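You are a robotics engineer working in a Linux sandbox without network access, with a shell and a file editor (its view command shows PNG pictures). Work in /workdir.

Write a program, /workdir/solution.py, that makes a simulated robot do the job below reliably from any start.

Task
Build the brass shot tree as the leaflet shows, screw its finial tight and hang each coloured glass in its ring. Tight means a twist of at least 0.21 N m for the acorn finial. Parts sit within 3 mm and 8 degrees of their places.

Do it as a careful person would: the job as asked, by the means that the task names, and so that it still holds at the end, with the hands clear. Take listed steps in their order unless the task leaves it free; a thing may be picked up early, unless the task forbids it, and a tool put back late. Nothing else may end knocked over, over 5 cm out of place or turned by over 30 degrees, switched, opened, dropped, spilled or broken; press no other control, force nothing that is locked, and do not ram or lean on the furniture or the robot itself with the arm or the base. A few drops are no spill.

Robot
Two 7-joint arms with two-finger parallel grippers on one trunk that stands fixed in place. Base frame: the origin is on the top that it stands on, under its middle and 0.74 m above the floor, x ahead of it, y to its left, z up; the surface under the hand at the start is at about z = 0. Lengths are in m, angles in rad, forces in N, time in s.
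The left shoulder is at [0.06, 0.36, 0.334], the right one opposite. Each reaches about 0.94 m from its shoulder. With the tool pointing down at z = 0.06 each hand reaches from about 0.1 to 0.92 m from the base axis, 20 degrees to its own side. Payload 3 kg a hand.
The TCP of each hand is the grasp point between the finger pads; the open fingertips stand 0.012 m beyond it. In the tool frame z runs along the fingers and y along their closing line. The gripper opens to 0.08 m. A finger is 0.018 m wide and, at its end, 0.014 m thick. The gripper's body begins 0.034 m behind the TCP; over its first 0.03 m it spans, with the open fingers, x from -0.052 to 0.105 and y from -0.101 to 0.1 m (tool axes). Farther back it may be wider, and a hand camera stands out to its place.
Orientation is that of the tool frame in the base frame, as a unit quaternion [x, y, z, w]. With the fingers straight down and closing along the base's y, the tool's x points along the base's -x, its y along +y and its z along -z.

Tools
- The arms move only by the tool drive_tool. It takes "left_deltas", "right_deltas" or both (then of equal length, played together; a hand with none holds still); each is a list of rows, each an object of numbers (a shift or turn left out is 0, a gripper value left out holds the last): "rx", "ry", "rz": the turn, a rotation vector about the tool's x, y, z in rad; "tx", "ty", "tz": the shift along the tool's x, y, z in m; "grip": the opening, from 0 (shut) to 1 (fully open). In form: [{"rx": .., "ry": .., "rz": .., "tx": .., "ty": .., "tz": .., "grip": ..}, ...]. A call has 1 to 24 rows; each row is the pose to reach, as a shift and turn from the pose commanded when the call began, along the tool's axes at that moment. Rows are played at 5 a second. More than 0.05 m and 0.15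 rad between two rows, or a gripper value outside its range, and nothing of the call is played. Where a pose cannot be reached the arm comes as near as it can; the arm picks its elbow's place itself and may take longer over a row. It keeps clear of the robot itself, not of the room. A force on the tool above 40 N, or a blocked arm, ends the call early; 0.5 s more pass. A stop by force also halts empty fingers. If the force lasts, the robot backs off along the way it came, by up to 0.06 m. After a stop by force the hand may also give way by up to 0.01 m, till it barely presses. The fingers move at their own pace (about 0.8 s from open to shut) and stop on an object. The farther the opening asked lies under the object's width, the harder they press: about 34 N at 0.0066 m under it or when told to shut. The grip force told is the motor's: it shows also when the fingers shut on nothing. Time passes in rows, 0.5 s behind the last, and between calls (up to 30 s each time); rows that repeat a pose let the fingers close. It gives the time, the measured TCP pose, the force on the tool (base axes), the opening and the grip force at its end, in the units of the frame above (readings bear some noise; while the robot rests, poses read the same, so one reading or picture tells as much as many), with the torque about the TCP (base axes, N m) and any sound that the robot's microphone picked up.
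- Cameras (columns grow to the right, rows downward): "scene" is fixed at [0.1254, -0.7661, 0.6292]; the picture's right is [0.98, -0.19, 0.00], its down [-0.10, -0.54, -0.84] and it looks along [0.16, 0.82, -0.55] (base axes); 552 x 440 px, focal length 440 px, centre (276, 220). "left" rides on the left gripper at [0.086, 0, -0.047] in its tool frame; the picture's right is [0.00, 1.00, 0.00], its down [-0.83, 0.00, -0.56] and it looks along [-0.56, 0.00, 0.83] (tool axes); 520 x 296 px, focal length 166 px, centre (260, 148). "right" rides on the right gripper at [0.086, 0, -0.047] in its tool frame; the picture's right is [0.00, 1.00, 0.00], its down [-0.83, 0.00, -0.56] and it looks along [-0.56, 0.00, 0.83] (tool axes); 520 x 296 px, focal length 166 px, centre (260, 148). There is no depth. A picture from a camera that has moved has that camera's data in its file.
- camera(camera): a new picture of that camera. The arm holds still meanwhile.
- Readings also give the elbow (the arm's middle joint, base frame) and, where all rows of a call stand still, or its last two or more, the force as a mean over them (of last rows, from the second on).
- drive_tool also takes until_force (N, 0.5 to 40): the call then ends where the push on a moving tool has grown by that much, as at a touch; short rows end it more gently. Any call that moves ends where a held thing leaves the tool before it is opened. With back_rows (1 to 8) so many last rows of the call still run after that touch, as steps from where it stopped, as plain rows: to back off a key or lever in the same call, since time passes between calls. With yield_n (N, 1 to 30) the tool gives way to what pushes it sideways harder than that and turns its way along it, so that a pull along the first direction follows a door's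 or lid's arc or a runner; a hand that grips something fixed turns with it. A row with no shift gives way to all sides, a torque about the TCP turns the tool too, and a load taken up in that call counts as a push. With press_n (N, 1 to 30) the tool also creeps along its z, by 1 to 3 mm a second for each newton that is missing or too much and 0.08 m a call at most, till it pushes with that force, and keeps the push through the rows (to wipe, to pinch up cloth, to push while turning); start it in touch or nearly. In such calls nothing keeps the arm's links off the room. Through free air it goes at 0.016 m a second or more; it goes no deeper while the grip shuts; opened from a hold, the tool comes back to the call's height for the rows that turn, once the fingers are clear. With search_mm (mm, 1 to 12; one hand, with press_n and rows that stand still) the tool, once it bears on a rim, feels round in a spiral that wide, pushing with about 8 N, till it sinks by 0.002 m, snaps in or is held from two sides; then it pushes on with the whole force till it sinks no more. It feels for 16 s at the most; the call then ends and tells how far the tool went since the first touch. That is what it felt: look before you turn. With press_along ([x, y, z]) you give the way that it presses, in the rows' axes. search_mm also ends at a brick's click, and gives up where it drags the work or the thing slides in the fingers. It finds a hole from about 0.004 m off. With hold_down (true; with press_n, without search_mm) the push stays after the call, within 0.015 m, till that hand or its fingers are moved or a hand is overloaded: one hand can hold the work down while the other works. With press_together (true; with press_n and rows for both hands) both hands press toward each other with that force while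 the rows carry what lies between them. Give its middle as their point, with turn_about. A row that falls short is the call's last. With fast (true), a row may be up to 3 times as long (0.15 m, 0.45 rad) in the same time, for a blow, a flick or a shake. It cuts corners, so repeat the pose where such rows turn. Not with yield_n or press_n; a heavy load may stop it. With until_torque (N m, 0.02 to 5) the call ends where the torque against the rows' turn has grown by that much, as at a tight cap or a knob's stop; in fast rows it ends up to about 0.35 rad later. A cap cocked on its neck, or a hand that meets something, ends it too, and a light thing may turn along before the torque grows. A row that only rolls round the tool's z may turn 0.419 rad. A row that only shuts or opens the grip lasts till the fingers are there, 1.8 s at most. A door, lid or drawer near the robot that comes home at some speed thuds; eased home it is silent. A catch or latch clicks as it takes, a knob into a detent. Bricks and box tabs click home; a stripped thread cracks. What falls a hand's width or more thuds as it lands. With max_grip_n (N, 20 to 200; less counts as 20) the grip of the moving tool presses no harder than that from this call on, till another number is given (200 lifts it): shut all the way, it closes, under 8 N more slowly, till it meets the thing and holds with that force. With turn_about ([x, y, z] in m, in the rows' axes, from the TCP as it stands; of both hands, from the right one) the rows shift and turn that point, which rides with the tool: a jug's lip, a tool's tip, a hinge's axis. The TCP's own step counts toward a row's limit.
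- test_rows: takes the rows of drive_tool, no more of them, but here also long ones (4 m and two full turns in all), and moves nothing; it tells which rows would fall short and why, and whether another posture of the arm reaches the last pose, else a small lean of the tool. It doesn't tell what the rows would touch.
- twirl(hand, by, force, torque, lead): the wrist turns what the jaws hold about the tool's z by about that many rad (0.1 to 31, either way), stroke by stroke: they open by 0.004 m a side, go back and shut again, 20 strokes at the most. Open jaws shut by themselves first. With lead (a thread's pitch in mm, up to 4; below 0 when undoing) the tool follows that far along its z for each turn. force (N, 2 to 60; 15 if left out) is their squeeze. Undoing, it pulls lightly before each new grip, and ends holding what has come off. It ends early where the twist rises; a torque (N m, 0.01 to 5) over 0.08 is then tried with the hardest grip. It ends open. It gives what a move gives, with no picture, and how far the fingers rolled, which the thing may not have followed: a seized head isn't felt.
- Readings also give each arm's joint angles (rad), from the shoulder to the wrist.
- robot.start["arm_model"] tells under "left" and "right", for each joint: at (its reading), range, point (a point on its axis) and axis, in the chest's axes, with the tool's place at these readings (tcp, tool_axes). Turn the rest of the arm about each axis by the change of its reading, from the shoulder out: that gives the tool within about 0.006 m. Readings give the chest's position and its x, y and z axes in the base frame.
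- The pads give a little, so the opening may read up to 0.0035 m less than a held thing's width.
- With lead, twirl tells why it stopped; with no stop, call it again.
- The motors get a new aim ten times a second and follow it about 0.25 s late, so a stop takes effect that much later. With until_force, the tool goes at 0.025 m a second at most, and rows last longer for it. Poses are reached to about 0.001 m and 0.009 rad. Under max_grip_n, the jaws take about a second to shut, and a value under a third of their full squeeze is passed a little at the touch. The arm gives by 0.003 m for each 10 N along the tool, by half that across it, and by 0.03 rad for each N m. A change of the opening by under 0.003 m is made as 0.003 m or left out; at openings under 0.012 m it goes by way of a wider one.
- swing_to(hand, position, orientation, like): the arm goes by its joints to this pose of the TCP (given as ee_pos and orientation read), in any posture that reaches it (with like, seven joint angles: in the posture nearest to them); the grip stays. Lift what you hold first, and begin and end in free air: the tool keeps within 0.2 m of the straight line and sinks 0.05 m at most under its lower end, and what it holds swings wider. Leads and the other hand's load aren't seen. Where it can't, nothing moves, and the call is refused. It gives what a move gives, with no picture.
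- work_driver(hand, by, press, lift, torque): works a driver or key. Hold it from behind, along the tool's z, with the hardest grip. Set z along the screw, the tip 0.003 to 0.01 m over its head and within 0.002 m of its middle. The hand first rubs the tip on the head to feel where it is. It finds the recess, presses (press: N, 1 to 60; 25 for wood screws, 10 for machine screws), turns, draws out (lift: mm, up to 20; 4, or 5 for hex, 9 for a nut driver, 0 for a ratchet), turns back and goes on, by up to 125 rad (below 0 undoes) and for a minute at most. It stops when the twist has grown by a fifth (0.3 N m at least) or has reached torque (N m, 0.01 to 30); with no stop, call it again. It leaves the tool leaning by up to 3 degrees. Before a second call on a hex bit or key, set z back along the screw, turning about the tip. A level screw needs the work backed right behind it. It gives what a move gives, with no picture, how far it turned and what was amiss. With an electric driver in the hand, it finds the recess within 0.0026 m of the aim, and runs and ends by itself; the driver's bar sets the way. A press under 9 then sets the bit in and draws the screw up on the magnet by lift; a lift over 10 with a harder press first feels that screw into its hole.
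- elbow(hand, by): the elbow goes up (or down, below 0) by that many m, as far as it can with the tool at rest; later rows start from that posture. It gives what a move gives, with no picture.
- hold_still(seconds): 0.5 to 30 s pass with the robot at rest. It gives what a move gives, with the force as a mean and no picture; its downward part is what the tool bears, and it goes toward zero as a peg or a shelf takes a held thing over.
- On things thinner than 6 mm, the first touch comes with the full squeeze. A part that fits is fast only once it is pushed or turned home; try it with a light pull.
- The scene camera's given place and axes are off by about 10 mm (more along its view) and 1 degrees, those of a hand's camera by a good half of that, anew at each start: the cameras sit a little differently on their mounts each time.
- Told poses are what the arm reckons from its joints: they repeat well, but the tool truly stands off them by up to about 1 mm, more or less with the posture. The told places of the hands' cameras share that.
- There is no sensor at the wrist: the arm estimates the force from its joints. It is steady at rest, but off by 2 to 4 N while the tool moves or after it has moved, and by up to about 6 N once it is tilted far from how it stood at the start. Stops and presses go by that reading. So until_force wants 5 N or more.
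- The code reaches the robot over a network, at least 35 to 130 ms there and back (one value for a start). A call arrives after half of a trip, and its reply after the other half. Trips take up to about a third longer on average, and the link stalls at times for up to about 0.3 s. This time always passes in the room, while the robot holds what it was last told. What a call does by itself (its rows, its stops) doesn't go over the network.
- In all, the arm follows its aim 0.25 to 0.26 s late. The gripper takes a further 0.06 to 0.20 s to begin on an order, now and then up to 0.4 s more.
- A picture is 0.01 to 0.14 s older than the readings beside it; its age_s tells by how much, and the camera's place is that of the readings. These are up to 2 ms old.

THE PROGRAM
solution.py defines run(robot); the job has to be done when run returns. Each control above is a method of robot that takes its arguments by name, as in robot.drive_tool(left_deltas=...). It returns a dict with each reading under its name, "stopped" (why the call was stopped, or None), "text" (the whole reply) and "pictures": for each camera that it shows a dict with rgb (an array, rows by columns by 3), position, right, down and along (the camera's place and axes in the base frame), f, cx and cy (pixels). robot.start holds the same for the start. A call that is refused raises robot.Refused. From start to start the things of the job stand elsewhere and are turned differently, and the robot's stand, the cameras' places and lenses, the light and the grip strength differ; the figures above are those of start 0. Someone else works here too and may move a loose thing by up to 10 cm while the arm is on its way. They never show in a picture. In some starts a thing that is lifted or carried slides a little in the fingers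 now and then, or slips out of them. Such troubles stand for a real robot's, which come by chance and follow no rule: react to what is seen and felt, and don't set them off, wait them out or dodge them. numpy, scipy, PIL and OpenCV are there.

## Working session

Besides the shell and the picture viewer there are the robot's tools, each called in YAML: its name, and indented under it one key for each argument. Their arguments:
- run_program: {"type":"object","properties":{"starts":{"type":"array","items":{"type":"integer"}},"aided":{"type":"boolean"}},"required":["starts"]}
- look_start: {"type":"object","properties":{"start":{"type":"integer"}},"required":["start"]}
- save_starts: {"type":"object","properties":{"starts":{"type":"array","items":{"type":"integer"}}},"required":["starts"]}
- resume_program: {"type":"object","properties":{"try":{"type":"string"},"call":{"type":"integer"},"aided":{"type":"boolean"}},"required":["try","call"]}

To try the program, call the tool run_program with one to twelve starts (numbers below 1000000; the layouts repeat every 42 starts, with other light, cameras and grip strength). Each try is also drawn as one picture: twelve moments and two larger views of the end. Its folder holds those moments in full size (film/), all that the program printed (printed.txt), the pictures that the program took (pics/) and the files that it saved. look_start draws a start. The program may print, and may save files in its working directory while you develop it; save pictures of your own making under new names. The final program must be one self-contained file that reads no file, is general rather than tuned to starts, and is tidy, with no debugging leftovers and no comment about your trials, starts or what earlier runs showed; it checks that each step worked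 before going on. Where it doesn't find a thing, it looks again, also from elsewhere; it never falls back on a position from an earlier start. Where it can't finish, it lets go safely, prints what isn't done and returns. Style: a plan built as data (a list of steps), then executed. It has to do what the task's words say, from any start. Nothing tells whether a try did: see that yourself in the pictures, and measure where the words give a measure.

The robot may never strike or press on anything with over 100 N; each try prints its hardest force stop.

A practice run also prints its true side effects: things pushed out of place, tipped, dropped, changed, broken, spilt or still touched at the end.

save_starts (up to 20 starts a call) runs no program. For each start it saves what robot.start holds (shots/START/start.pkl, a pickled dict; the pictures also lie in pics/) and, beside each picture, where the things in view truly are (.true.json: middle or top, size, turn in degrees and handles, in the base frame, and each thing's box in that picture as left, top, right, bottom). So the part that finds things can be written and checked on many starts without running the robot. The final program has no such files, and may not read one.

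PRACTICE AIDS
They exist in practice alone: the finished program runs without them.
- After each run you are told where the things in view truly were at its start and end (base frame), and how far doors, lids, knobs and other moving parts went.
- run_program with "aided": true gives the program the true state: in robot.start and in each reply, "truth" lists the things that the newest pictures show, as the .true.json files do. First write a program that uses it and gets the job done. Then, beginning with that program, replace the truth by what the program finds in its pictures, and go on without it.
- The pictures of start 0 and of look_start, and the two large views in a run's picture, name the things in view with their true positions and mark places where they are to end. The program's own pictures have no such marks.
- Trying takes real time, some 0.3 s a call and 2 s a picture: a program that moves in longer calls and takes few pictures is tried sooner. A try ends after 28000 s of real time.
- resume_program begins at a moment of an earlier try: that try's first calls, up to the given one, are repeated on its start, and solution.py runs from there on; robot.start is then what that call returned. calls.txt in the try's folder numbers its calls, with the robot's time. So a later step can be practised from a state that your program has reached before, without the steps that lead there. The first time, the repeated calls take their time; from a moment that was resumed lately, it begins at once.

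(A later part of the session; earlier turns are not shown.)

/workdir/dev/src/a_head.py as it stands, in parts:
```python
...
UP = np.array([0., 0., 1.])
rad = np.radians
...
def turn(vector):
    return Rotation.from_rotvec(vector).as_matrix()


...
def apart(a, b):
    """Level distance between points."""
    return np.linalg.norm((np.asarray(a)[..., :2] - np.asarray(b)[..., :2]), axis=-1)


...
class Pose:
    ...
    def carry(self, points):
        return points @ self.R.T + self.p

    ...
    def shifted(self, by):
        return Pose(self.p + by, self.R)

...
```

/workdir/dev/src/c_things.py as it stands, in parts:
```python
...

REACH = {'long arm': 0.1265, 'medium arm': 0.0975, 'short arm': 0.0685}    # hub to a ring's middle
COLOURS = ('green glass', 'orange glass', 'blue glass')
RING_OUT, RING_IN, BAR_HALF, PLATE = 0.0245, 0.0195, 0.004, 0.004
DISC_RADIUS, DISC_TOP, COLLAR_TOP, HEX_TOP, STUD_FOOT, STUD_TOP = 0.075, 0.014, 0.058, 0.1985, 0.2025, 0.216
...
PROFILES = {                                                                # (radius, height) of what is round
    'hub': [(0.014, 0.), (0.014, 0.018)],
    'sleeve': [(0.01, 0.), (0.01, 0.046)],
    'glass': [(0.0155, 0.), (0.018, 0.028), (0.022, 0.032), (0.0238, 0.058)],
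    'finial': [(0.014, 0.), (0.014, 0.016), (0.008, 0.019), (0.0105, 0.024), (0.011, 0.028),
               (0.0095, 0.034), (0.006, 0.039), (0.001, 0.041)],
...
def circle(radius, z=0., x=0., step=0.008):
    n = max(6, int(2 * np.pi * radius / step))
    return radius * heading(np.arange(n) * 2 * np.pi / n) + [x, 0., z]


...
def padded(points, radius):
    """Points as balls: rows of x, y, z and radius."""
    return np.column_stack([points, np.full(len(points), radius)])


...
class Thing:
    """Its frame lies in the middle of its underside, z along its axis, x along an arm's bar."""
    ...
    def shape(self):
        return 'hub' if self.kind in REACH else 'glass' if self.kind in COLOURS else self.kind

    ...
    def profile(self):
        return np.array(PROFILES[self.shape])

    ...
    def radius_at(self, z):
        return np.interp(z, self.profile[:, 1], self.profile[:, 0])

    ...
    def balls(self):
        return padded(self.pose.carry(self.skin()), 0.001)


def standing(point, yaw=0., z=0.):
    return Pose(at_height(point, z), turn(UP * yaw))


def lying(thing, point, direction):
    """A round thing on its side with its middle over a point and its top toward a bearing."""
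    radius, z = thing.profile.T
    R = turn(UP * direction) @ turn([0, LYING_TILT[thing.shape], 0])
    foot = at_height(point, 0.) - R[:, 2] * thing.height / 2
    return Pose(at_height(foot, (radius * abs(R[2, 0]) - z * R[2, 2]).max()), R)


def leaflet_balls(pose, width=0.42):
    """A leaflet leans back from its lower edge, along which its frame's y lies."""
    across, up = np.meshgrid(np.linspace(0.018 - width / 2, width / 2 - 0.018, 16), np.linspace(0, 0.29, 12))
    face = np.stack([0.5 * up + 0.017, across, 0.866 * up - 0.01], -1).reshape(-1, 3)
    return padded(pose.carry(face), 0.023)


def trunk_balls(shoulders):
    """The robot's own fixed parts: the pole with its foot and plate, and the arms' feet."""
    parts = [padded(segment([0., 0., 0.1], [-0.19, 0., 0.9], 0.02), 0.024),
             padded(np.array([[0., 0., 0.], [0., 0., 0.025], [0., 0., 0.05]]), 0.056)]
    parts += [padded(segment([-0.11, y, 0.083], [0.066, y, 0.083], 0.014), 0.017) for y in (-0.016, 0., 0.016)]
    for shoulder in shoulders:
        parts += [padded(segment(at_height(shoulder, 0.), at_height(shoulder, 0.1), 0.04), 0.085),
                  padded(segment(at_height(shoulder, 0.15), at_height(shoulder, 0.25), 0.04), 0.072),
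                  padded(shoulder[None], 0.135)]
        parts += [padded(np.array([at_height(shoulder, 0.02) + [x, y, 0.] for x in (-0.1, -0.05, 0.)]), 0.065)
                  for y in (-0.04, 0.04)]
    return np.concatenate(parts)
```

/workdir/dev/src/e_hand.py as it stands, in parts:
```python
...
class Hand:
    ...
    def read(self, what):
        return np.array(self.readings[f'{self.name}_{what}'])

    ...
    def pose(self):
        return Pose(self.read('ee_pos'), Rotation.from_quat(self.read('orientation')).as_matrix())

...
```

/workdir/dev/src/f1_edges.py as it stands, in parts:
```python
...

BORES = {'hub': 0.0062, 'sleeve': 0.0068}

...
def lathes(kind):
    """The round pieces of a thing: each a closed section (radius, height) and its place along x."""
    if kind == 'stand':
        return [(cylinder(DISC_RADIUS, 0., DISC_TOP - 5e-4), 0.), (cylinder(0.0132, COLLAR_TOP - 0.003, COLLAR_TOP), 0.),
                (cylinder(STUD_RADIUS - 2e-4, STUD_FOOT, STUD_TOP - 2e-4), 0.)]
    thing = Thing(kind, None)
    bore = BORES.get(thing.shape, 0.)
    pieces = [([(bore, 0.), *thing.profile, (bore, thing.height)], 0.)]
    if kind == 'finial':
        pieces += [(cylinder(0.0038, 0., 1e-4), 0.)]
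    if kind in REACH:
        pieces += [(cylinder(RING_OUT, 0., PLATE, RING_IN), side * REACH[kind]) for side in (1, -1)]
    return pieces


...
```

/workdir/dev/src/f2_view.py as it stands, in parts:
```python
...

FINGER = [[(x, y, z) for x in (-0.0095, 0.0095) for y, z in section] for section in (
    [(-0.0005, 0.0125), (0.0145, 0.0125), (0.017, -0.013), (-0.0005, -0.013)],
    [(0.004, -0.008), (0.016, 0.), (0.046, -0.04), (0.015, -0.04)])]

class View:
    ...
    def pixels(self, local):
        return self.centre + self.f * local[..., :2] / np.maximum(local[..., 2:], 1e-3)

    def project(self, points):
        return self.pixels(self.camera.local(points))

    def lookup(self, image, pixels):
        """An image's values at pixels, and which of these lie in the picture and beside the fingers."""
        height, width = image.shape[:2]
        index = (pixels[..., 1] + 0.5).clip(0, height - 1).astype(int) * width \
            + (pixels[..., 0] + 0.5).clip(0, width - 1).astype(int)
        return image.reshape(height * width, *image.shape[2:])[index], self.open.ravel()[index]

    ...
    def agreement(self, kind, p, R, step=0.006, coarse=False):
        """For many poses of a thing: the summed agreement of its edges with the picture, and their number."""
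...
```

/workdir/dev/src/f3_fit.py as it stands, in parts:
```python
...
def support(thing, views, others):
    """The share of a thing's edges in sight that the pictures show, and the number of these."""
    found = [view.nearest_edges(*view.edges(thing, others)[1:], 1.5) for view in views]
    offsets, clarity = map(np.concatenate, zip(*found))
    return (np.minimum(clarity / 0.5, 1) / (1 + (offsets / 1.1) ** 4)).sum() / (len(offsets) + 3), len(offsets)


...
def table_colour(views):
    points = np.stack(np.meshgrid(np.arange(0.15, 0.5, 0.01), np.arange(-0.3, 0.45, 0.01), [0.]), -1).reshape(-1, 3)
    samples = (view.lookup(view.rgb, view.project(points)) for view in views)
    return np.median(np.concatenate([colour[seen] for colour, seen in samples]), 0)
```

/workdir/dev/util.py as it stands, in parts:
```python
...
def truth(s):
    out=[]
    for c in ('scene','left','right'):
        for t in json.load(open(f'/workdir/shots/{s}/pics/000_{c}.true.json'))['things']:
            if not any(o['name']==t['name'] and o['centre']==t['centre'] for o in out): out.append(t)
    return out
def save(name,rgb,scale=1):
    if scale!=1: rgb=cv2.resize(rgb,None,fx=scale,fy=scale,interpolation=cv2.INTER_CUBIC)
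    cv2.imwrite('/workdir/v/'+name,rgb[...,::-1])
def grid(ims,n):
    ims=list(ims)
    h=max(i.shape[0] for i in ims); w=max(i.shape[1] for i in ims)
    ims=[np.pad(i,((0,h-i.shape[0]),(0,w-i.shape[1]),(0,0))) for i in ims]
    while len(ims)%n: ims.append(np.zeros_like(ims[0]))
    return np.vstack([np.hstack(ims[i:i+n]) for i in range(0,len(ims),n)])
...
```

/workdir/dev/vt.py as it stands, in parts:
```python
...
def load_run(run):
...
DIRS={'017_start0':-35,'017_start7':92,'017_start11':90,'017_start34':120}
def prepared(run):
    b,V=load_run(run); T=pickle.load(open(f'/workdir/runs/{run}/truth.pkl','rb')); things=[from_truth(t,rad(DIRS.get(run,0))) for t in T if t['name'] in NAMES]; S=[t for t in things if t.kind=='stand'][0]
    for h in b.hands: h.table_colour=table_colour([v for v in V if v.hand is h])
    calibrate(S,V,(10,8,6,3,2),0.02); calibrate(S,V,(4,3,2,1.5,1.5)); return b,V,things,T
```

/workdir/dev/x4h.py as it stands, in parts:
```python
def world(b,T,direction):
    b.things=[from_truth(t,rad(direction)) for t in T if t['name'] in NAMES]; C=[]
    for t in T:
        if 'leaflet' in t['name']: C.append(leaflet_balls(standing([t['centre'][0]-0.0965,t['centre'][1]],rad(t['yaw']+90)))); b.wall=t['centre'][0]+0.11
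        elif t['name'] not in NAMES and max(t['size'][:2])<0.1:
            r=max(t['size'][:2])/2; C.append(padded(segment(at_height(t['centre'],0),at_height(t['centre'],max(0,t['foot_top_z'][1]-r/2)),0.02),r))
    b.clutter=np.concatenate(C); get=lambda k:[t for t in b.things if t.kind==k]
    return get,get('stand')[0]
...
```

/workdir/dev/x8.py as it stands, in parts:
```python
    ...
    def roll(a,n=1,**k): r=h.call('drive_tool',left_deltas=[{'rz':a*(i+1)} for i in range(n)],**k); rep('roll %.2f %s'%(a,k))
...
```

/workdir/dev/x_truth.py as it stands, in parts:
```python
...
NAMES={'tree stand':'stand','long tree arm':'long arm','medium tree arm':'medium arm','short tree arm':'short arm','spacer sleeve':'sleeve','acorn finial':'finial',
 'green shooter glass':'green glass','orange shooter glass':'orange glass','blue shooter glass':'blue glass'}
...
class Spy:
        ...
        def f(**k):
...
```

View /workdir/v/a.png

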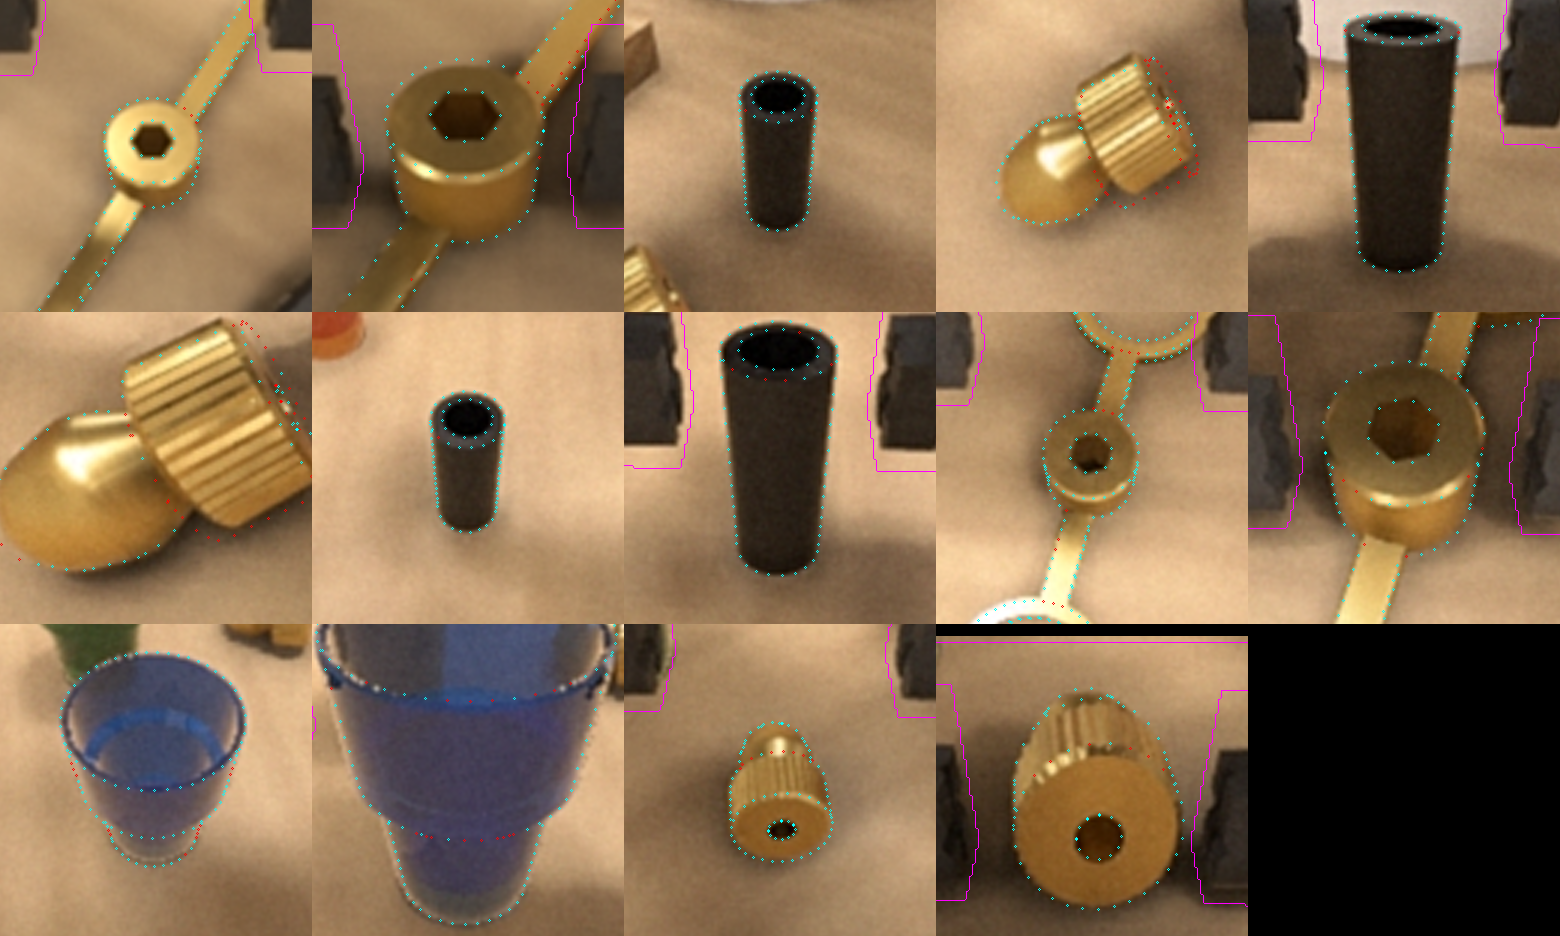

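```bash
cd /workdir/dev; cat > /tmp/q.py <<'E'
exec(open('/workdir/dev/vt.py').read())
from util import truth
N={}; LY=[]
for s in range(42):
    T=truth(s); J=[t for t in T if t['name'] in NAMES]
    for t in T:
        if 'leaflet' in t['name']: LY.append((t['name'],t['yaw'],t['centre'][0],t['centre'][1]))
        elif t['name'] not in NAMES:
            j=min(J,key=lambda j:apart(j['centre'],t['centre'])); N.setdefault(t['name'],[]).append((apart(j['centre'],t['centre']),t['size'],t['centre'],j['name'][:6]))
for k,v in sorted(N.items(),key=lambda kv:min(x[0] for x in kv[1]))[:16]:
    m=min(v,key=lambda x:x[0]); print(k,len(v),'%.3f'%m[0],m[1:],'y',min(x[2][1] for x in v),max(x[2][1] for x in v))
for n in set(l[0] for l in LY):
    a=np.array([l[1:] for l in LY if l[0]==n]); print(n,len(a),a.min(0),a.max(0))
E
python3 /tmp/q.py
```

```text
red dasher bottle 35 0.068 ([0.038, 0.038, 0.1], [0.465, -0.375, 0.05], 'orange') y -0.425 -0.175
mist pump 16 0.077 ([0.024, 0.024, 0.102], [0.36, -0.385, 0.057], 'blue s') y -0.435 -0.185
pump holder 5 0.077 ([0.05, 0.05, 0.078], [0.36, -0.385, 0.039], 'blue s') y -0.435 -0.385
small rye bottle 18 0.167 ([0.052, 0.052, 0.14], [0.49, -0.465, 0.07], 'blue s') y -0.515 -0.415
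pewter saucer 5 0.174 ([0.058, 0.058, 0.014], [0.31, 0.645, 0.007], 'medium') y 0.645 0.795
absinthe glass 16 0.199 ([0.062, 0.06, 0.105], [0.37, 0.545, 0.053], 'spacer') y 0.545 0.795
fountain leaflet 1 [-90.      0.584   0.68 ] [-90.      0.584   0.68 ]
shot tree leaflet 41 [-95.      0.563  -0.205] [-85.      0.674   0.111]
```

```bash
cd /workdir/dev; python3 - <<'E'
s=open('src/c_things.py').read()
s=s.replace("RING_OUT, RING_IN, BAR_HALF, PLATE = 0.0245, 0.0195,","RING_OUT, RING_IN, BAR_HALF, PLATE = 0.0246, 0.0198,")
s=s.replace("'hub': [(0.014, 0.), (0.014, 0.018)]","'hub': [(0.0139, 0.), (0.0137, 0.0178)]").replace("'sleeve': [(0.01, 0.), (0.01, 0.046)]","'sleeve': [(0.0098, 0.), (0.0098, 0.046)]")
s=s.replace("[(0.0155, 0.), (0.018, 0.028), (0.022, 0.032), (0.0238, 0.058)]","[(0.0156, 0.0005), (0.0182, 0.028), (0.022, 0.0325), (0.0237, 0.058)]")
s=s.replace("[(0.014, 0.), (0.014, 0.016), (0.008","[(0.0138, 0.), (0.0139, 0.016), (0.008")
s=s.replace('''    """A round thing on its side with''','''    """A round thing on its side with''')
a=s.index("def leaflet_balls"); e=s.index("def trunk_balls")
open('/workdir/dev/x_old.py','w').write('\n'+s[a:e])
s=s[:a]+s[e:]
open('src/c_things.py','w').write(s)
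s=open('src/f1_edges.py').read()
s=s.replace("BORES = {'hub': 0.0062, 'sleeve': 0.0068}","BORES = {'hub': 0.0059, 'sleeve': 0.0066}").replace("[([(bore, 0.), *thing.profile,","[([(bore, thing.profile[0, 1]), *thing.profile,")
open('src/f1_edges.py','w').write(s)
s=open('src/f2_view.py').read()
s=s.replace("[(-0.0005, 0.0125), (0.0145, 0.0125), (0.017, -0.013), (-0.0005, -0.013)]","[(0.0003, 0.0105), (0.0135, 0.0105), (0.016, -0.012), (0.0003, -0.012)]").replace("(-0.0095, 0.0095)","(-0.009, 0.009)").replace("[(0.004, -0.008), (0.016, 0.), (0.046, -0.04), (0.015, -0.04)]","[(0.004, -0.008), (0.015, 0.), (0.04, -0.04), (0.015, -0.04)]")
open('src/f2_view.py','w').write(s)
E
cat x_old.py >> x_truth.py
cat > src/f4_find.py <<'E'


# -------------------------------------------------------------------- finding

FIELD = np.array([[-0.08, -0.56], [0.66, 0.72]])     # the corners of the stretch of table that is searched
SIGNS = {                                            # by lightness, redness and yellowness against the table
    'stand': lambda light, red, yellow: (light < -0.3) & (yellow < -0.13) & (red > -0.25),
    'brass': lambda light, red, yellow: (yellow > 0.11) & (abs(red) < 0.17),
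    'sleeve': lambda light, red, yellow: (light < -0.8) & (abs(red) < 0.16) & (abs(yellow + 0.05) < 0.22),
    'green glass': lambda light, red, yellow: (red < -0.15) & (yellow > 0.06),
    'orange glass': lambda light, red, yellow: (red > 0.24) & (yellow > 0.12),
    'blue glass': lambda light, red, yellow: (yellow < -0.36) & (red < -0.03),
    'paper': lambda light, red, yellow: (light > -0.5) & (red < -0.04) & (abs(yellow + 0.16) < 0.09)}


def raster(corners, step):
    x, y = (np.arange(low, high, step) for low, high in np.transpose(corners))
    return np.stack(np.meshgrid(x, y, [0.], indexing='ij'), -1)[:, :, 0]


def colour_share(kind, views, points):
    """In what share of the pictures each point has a kind's colour."""
    sign, hits, looks = SIGNS.get(kind, SIGNS['brass']), 0, 0
    for view in views:
        tint, seen = view.lookup(view.tint, view.project(points))
        hits, looks = hits + (seen & sign(*np.moveaxis(tint, -1, 0))), looks + seen
    return hits / np.maximum(looks, min(len(views), 1 + len(views) // 5))


def peaks(image, places, radius, least, most):
    top = (image == ndimage.maximum_filter(image, 2 * radius + 1)) & (image > least)
    return places[top][np.argsort(-image[top])[:most]]


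def find_stand(views):
    """Roughly: a dark disc with bare table round it."""
    places = raster(FIELD, 0.006)
    share = colour_share('stand', views, places + DISC_TOP * UP)
    radius = np.hypot(*np.mgrid[-19:20, -19:20]) * 0.006
    inside, around = radius < 0.07, abs(radius - 0.1) < 0.015
    found = peaks(ndimage.correlate(share, inside / inside.sum() - around / around.sum()), places, 10, 0.3, 1)
    return Thing('stand', standing(found[0])) if len(found) else None


def best_of(thing, views, turns, reach, step, coarse=True):
    """The thing shifted on a raster and turned about the upright so that it agrees best with the pictures."""
    shifts = raster([[-reach] * 2, [reach + step / 2] * 2], step).reshape(-1, 3)
    spins = turn(np.outer(turns, UP))
    p = (thing.middle + spins @ (thing.pose.p - thing.middle) + shifts[:, None]).reshape(-1, 3)
    R = np.tile(spins @ thing.pose.R, (len(shifts), 1, 1))
    sums, counts = np.sum([view.agreement(thing.kind, p, R, coarse=coarse) for view in views], 0)
    best = (sums / (counts + 0.3 * counts.max() + 1)).argmax()
    return replace(thing, pose=Pose(p[best], R[best]))


def nearest_views(views, point, most):
    seeing = [view for view in views if view.lookup(view.open, view.project(point))[1]]
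    return sorted(seeing, key=lambda view: np.linalg.norm(view.camera.p - point))[:most]


def likeness(thing, views, others):
    """How well edges and colour speak for a thing being where it is thought; None if it is out of sight."""
    edges, count = support(thing, views, others)
    levels = np.array([0.25, 0.5, 0.75]) * thing.height
    points = thing.pose.carry(np.concatenate([circle(0.7 * thing.radius_at(z), z) for z in levels]))
    colour = colour_share(thing.kind, views, points).mean()
    return edges * min(1., 0.35 + 1.3 * colour) if count >= 15 else None


def candidates(kind, views, others, corners=FIELD, fallen=False, most=8):
    """Places in a stretch of table where a kind of thing seems to be, the likeliest first."""
    thing, places, found = Thing(kind, None), raster(corners, 0.003), []
    if fallen:
        heights = [thing.profile[:, 0].mean()]
    else:
        heights = np.array([0.15, 0.5, 0.85]) * thing.height
    stand = next((other for other in others if other.kind == 'stand'), None)
    if stand:
        places[..., 2] = DISC_TOP * (apart(places, stand.pose.p) < DISC_RADIUS)
    share = np.mean([colour_share(kind, views, places + z * UP) for z in heights], 0)
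    for other in others:
        if other.pose.p[2] < 0.03:
            share[apart(places, other.middle) < (0.02 if other is stand else other.profile[:, 0].max() + 0.004)] = 0
    for place in peaks(ndimage.gaussian_filter(share, thing.profile[:, 0].max() / 0.006), places, 4, 0.17, most):
        near = nearest_views(views, place + 0.01 * UP, 6)
        if not near:
            continue
        thing.pose = (lying(thing, place, 0.) if fallen else standing(place)).shifted(place[2] * UP)
        if fallen:
            guess = best_of(thing, near, rad(np.arange(0, 360, 15)), 0.009, 0.003)
        elif kind in REACH:
            hub = best_of(Thing('hub', thing.pose), near, [0.], 0.012, 0.002)
            guess = best_of(Thing(kind, hub.pose), near, rad(np.arange(0, 180, 1.5)), 0., 1.)
        else:
            guess = best_of(thing, near, [0.], 0.012, 0.002)
        guess = fit(guess, near, others)
        found.append((likeness(guess, near, others) or 0., guess))
    return sorted(found, key=lambda entry: -entry[0])


def find_leaflets(views):
    """Balls over the leaflets, which lean back from a sharp edge of paper on the table."""
    places = raster([[0.36, -1.], [0.78, 1.]], 0.005)
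    paper = ndimage.uniform_filter(colour_share('paper', views, places), (3, 11))
    behind = ndimage.uniform_filter1d(paper, 16, 0, origin=-8)
    edge = np.minimum(np.roll(paper, -2, 0) - np.roll(paper, 2, 0), behind + 0.1)[2:-16]
    front, sharp = places[2 + edge.argmax(0), 0, 0], ndimage.binary_opening(edge.max(0) > 0.3, np.ones(8))
    if not sharp.any():
        return np.zeros((0, 4))
    y = places[0, :, 1]
    front = np.interp(y, y[sharp], ndimage.median_filter(front[sharp], 15))
    feet = np.column_stack([front, y, 0 * y])[ndimage.binary_closing(sharp, np.ones(20))][1::5]
    face = feet[:, None] + np.outer(np.linspace(0, 0.29, 12), [0.5, 0., 0.866]) + [0.017, 0., -0.01]
    return padded(face.reshape(-1, 3), 0.023)


def find_clutter(views, things):
    """Balls over what else stands about: the room that no picture shows to be open."""
    places = raster(FIELD, 0.01)[:, :, None] + np.outer(np.arange(0.015, 0.17, 0.01), UP)
    busy, looks = np.zeros((2, *places.shape[:3]))
    for view in views:
        x, y = view.slopes
        smooth = ndimage.binary_opening(cv2.GaussianBlur(np.sqrt((x * x + y * y).sum(2)), (0, 0), 0.8) < 0.022)
        labels = ndimage.label(smooth)[0]
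        state = np.where(smooth & (np.bincount(labels.ravel())[labels] > 1200), 0, 1).astype(np.uint8)
        known = np.concatenate([view.bodies, *(thing.balls() + [0., 0., 0., 0.006] for thing in things)])
        for *centre, radius in known[view.camera.local(known[:, :3])[:, 2] > known[:, 3] + 0.01]:
            local = view.camera.local(np.array(centre))
            size = view.f * radius * np.linalg.norm(local) / local[2] ** 2
            cv2.circle(state, np.rint(view.pixels(local)).astype(int).tolist(), int(min(size, 150) + 2), 2, -1)
        state[smooth & (np.bincount(labels.ravel())[labels] > 1200)] = 0
        value, seen = view.lookup(state, view.project(places))
        busy, looks = busy + (seen & (value == 1)), looks + (seen & (value < 2))
    solid = (busy >= 2) & (busy >= 0.8 * looks)
    labels = ndimage.label(solid, np.ones((3, 3, 3)))[0]
    grounded = np.intersect1d(labels[:, :, :4], np.flatnonzero(np.bincount(labels.ravel()) >= 8))
    solid &= np.isin(labels, grounded)
    solid = np.logical_or.accumulate(solid[..., ::-1], 2)[..., ::-1]
    return padded(places[solid & ~ndimage.binary_erosion(solid, border_value=1)], 0.008)
E
cat > /tmp/q.py <<'E'
exec(open('/workdir/dev/vt.py').read())
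ims=[]
for run in DIRS:
    b,V=load_run(run)
    for h in b.hands: h.table_colour=table_colour([v for v in V if v.hand is h])
    S0=find_stand(V[:4]); b,V,things,T=prepared(run); S=[t for t in things if t.kind=='stand'][0]; print(run,'stand',(S0.pose.p-S.pose.p)[:2])
    t0=time.time(); LB=find_leaflets(V); L=[t for t in T if 'tree leaflet' in t['name']]
    for v in V: v.bodies=np.concatenate([v.bodies,LB])
    found=[S]
    for kind,n in (('green glass',2),('orange glass',2),('blue glass',2),('sleeve',2),('long arm',1),('medium arm',1),('short arm',1),('finial',1)):
        t1=time.time(); C=candidates(kind,V,found,fallen=kind=='finial')
        print('  ',kind,'%.1fs'%(time.time()-t1),*['%.2f(%.0f)'%(s,min(np.linalg.norm(t.middle-g.middle) for t in things if t.kind==kind)*1e3) for s,g in C]); found+=[g for s,g in C[:n]]
    t1=time.time(); CL=find_clutter(V,found); print('  clutter',len(CL),time.time()-t1,'total',time.time()-t0)
    im=np.full((620,1000,3),255,np.uint8); px=lambda p:(int(500-p[1]*600),int(520-p[0]*600))
    for q in sorted(np.concatenate([CL,LB]),key=lambda q:q[2]): cv2.circle(im,px(q),3,cv2.applyColorMap(np.uint8([[min(255,q[2]*1400)]]),cv2.COLORMAP_TURBO)[0,0,::-1].tolist(),-1)
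    for t in found:
        for q in t.balls(): cv2.circle(im,px(q),1,(0,150,0),-1)
    for t in T:
        if t['name'] not in NAMES:
            R=turn(UP*rad(t['yaw'])); c=[px(t['centre']+R@(np.array(k)*t['size']/2)) for k in ((1,1,0),(1,-1,0),(-1,-1,0),(-1,1,0))]; cv2.polylines(im,[np.array(c)],True,(0,0,0)); cv2.putText(im,'%d'%(t['foot_top_z'][1]*1000),px(t['centre']),0,0.4,(255,0,255))
    ims.append(im[60:590])
save('a.png',grid(ims,2))
E
python3 /tmp/q.py
```

```text
017_start0 stand [ 0.    -0.004]
   green glass 0.6s 0.80(1) 0.75(1)
   orange glass 0.6s 0.81(1) 0.72(0)
   blue glass 0.6s 0.75(1) 0.74(0) 0.00(421)
   sleeve 1.0s 0.84(1) 0.78(1) 0.33(310) 0.24(333) 0.07(666) 0.00(180) 0.00(742) 0.00(469)
   long arm 3.1s 0.60(0) 0.39(195) 0.34(92) 0.29(726) 0.28(91) 0.16(443) 0.15(545) 0.09(537)
   medium arm 3.5s 0.85(1) 0.29(108) 0.22(635) 0.19(55) 0.18(820) 0.17(536) 0.14(629) 0.08(64)
   short arm 3.7s 0.81(0) 0.17(919) 0.15(639) 0.15(740) 0.14(118) 0.13(218) 0.10(729) 0.06(131)
   finial 2.7s 0.68(0) 0.32(120) 0.24(106) 0.23(290) 0.17(525) 0.15(465) 0.15(530) 0.08(617)
  clutter 11935 0.759528636932373 total 16.639217853546143
017_start7 stand [-0.001 -0.004]
   green glass 0.8s 0.80(0) 0.80(1)
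   orange glass 1.0s 0.80(0) 0.77(1) 0.16(207)
   blue glass 1.0s 0.79(1) 0.74(1) 0.00(334)
   sleeve 1.5s 0.91(0) 0.87(1) 0.42(259) 0.35(207) 0.30(273) 0.08(185) 0.04(674) 0.00(87)
   long arm 4.1s 0.79(0) 0.29(281) 0.28(148) 0.16(526) 0.16(270) 0.16(500) 0.09(83) 0.09(190)
   medium arm 3.7s 0.87(0) 0.30(135) 0.18(666) 0.17(632) 0.12(366) 0.11(176) 0.11(59) 0.10(181)
   short arm 3.5s 0.84(0) 0.19(764) 0.16(799) 0.13(484) 0.10(61) 0.07(120) 0.05(304) 0.05(304)
   finial 3.0s 0.69(1) 0.34(361) 0.26(313) 0.25(348) 0.22(469) 0.17(440) 0.12(328) 0.10(356)
  clutter 10665 0.7940218448638916 total 19.35669779777527
017_start11 stand [-0.001 -0.002]
   green glass 0.7s 0.86(1) 0.83(0)
   orange glass 0.8s 0.83(0) 0.72(0) 0.25(302) 0.18(383) 0.17(354)
   blue glass 0.6s 0.82(1) 0.79(0) 0.05(286) 0.00(272)
   sleeve 0.9s 0.90(1) 0.90(0) 0.51(276) 0.37(173) 0.00(118) 0.00(541) 0.00(459) 0.00(495)
   long arm 3.8s 0.91(1) 0.45(223) 0.30(149) 0.21(727) 0.19(292) 0.17(538) 0.12(210) 0.11(532)
   medium arm 4.0s 0.88(1) 0.33(168) 0.18(76) 0.17(803) 0.16(633) 0.15(608) 0.14(391) 0.08(61)
   short arm 3.5s 0.84(1) 0.20(945) 0.17(760) 0.16(513) 0.16(142) 0.16(747) 0.10(234) 0.06(222)
   finial 2.9s 0.73(0) 0.38(234) 0.28(425) 0.28(231) 0.22(298) 0.20(535) 0.20(376) 0.16(397)
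  clutter 17642 0.7061238288879395 total 17.96728253364563
017_start34 stand [0.008 0.004]
   green glass 0.8s 0.83(0) 0.82(1)
   orange glass 0.7s 0.78(1) 0.76(0)
   blue glass 1.0s 0.80(1) 0.73(0) 0.19(147) 0.11(226)
   sleeve 1.1s 0.87(1) 0.86(0) 0.41(461) 0.35(483) 0.29(461) 0.22(430) 0.00(207) 0.00(227)
   long arm 3.5s 0.71(0) 0.34(225) 0.32(90) 0.29(95) 0.27(733) 0.27(217) 0.17(154) 0.15(570)
   medium arm 3.4s 0.85(0) 0.35(161) 0.24(218) 0.22(187) 0.17(660) 0.17(822) 0.16(29) 0.15(51)
   short arm 3.0s 0.82(1) 0.21(905) 0.18(59) 0.18(760) 0.16(134) 0.16(367) 0.15(31) 0.07(205)
   finial 2.5s 0.68(1) 0.30(472) 0.23(388) 0.22(659) 0.17(207) 0.16(257) 0.15(243) 0.14(369)
  clutter 13404 0.7061612606048584 total 16.87296724319458
```

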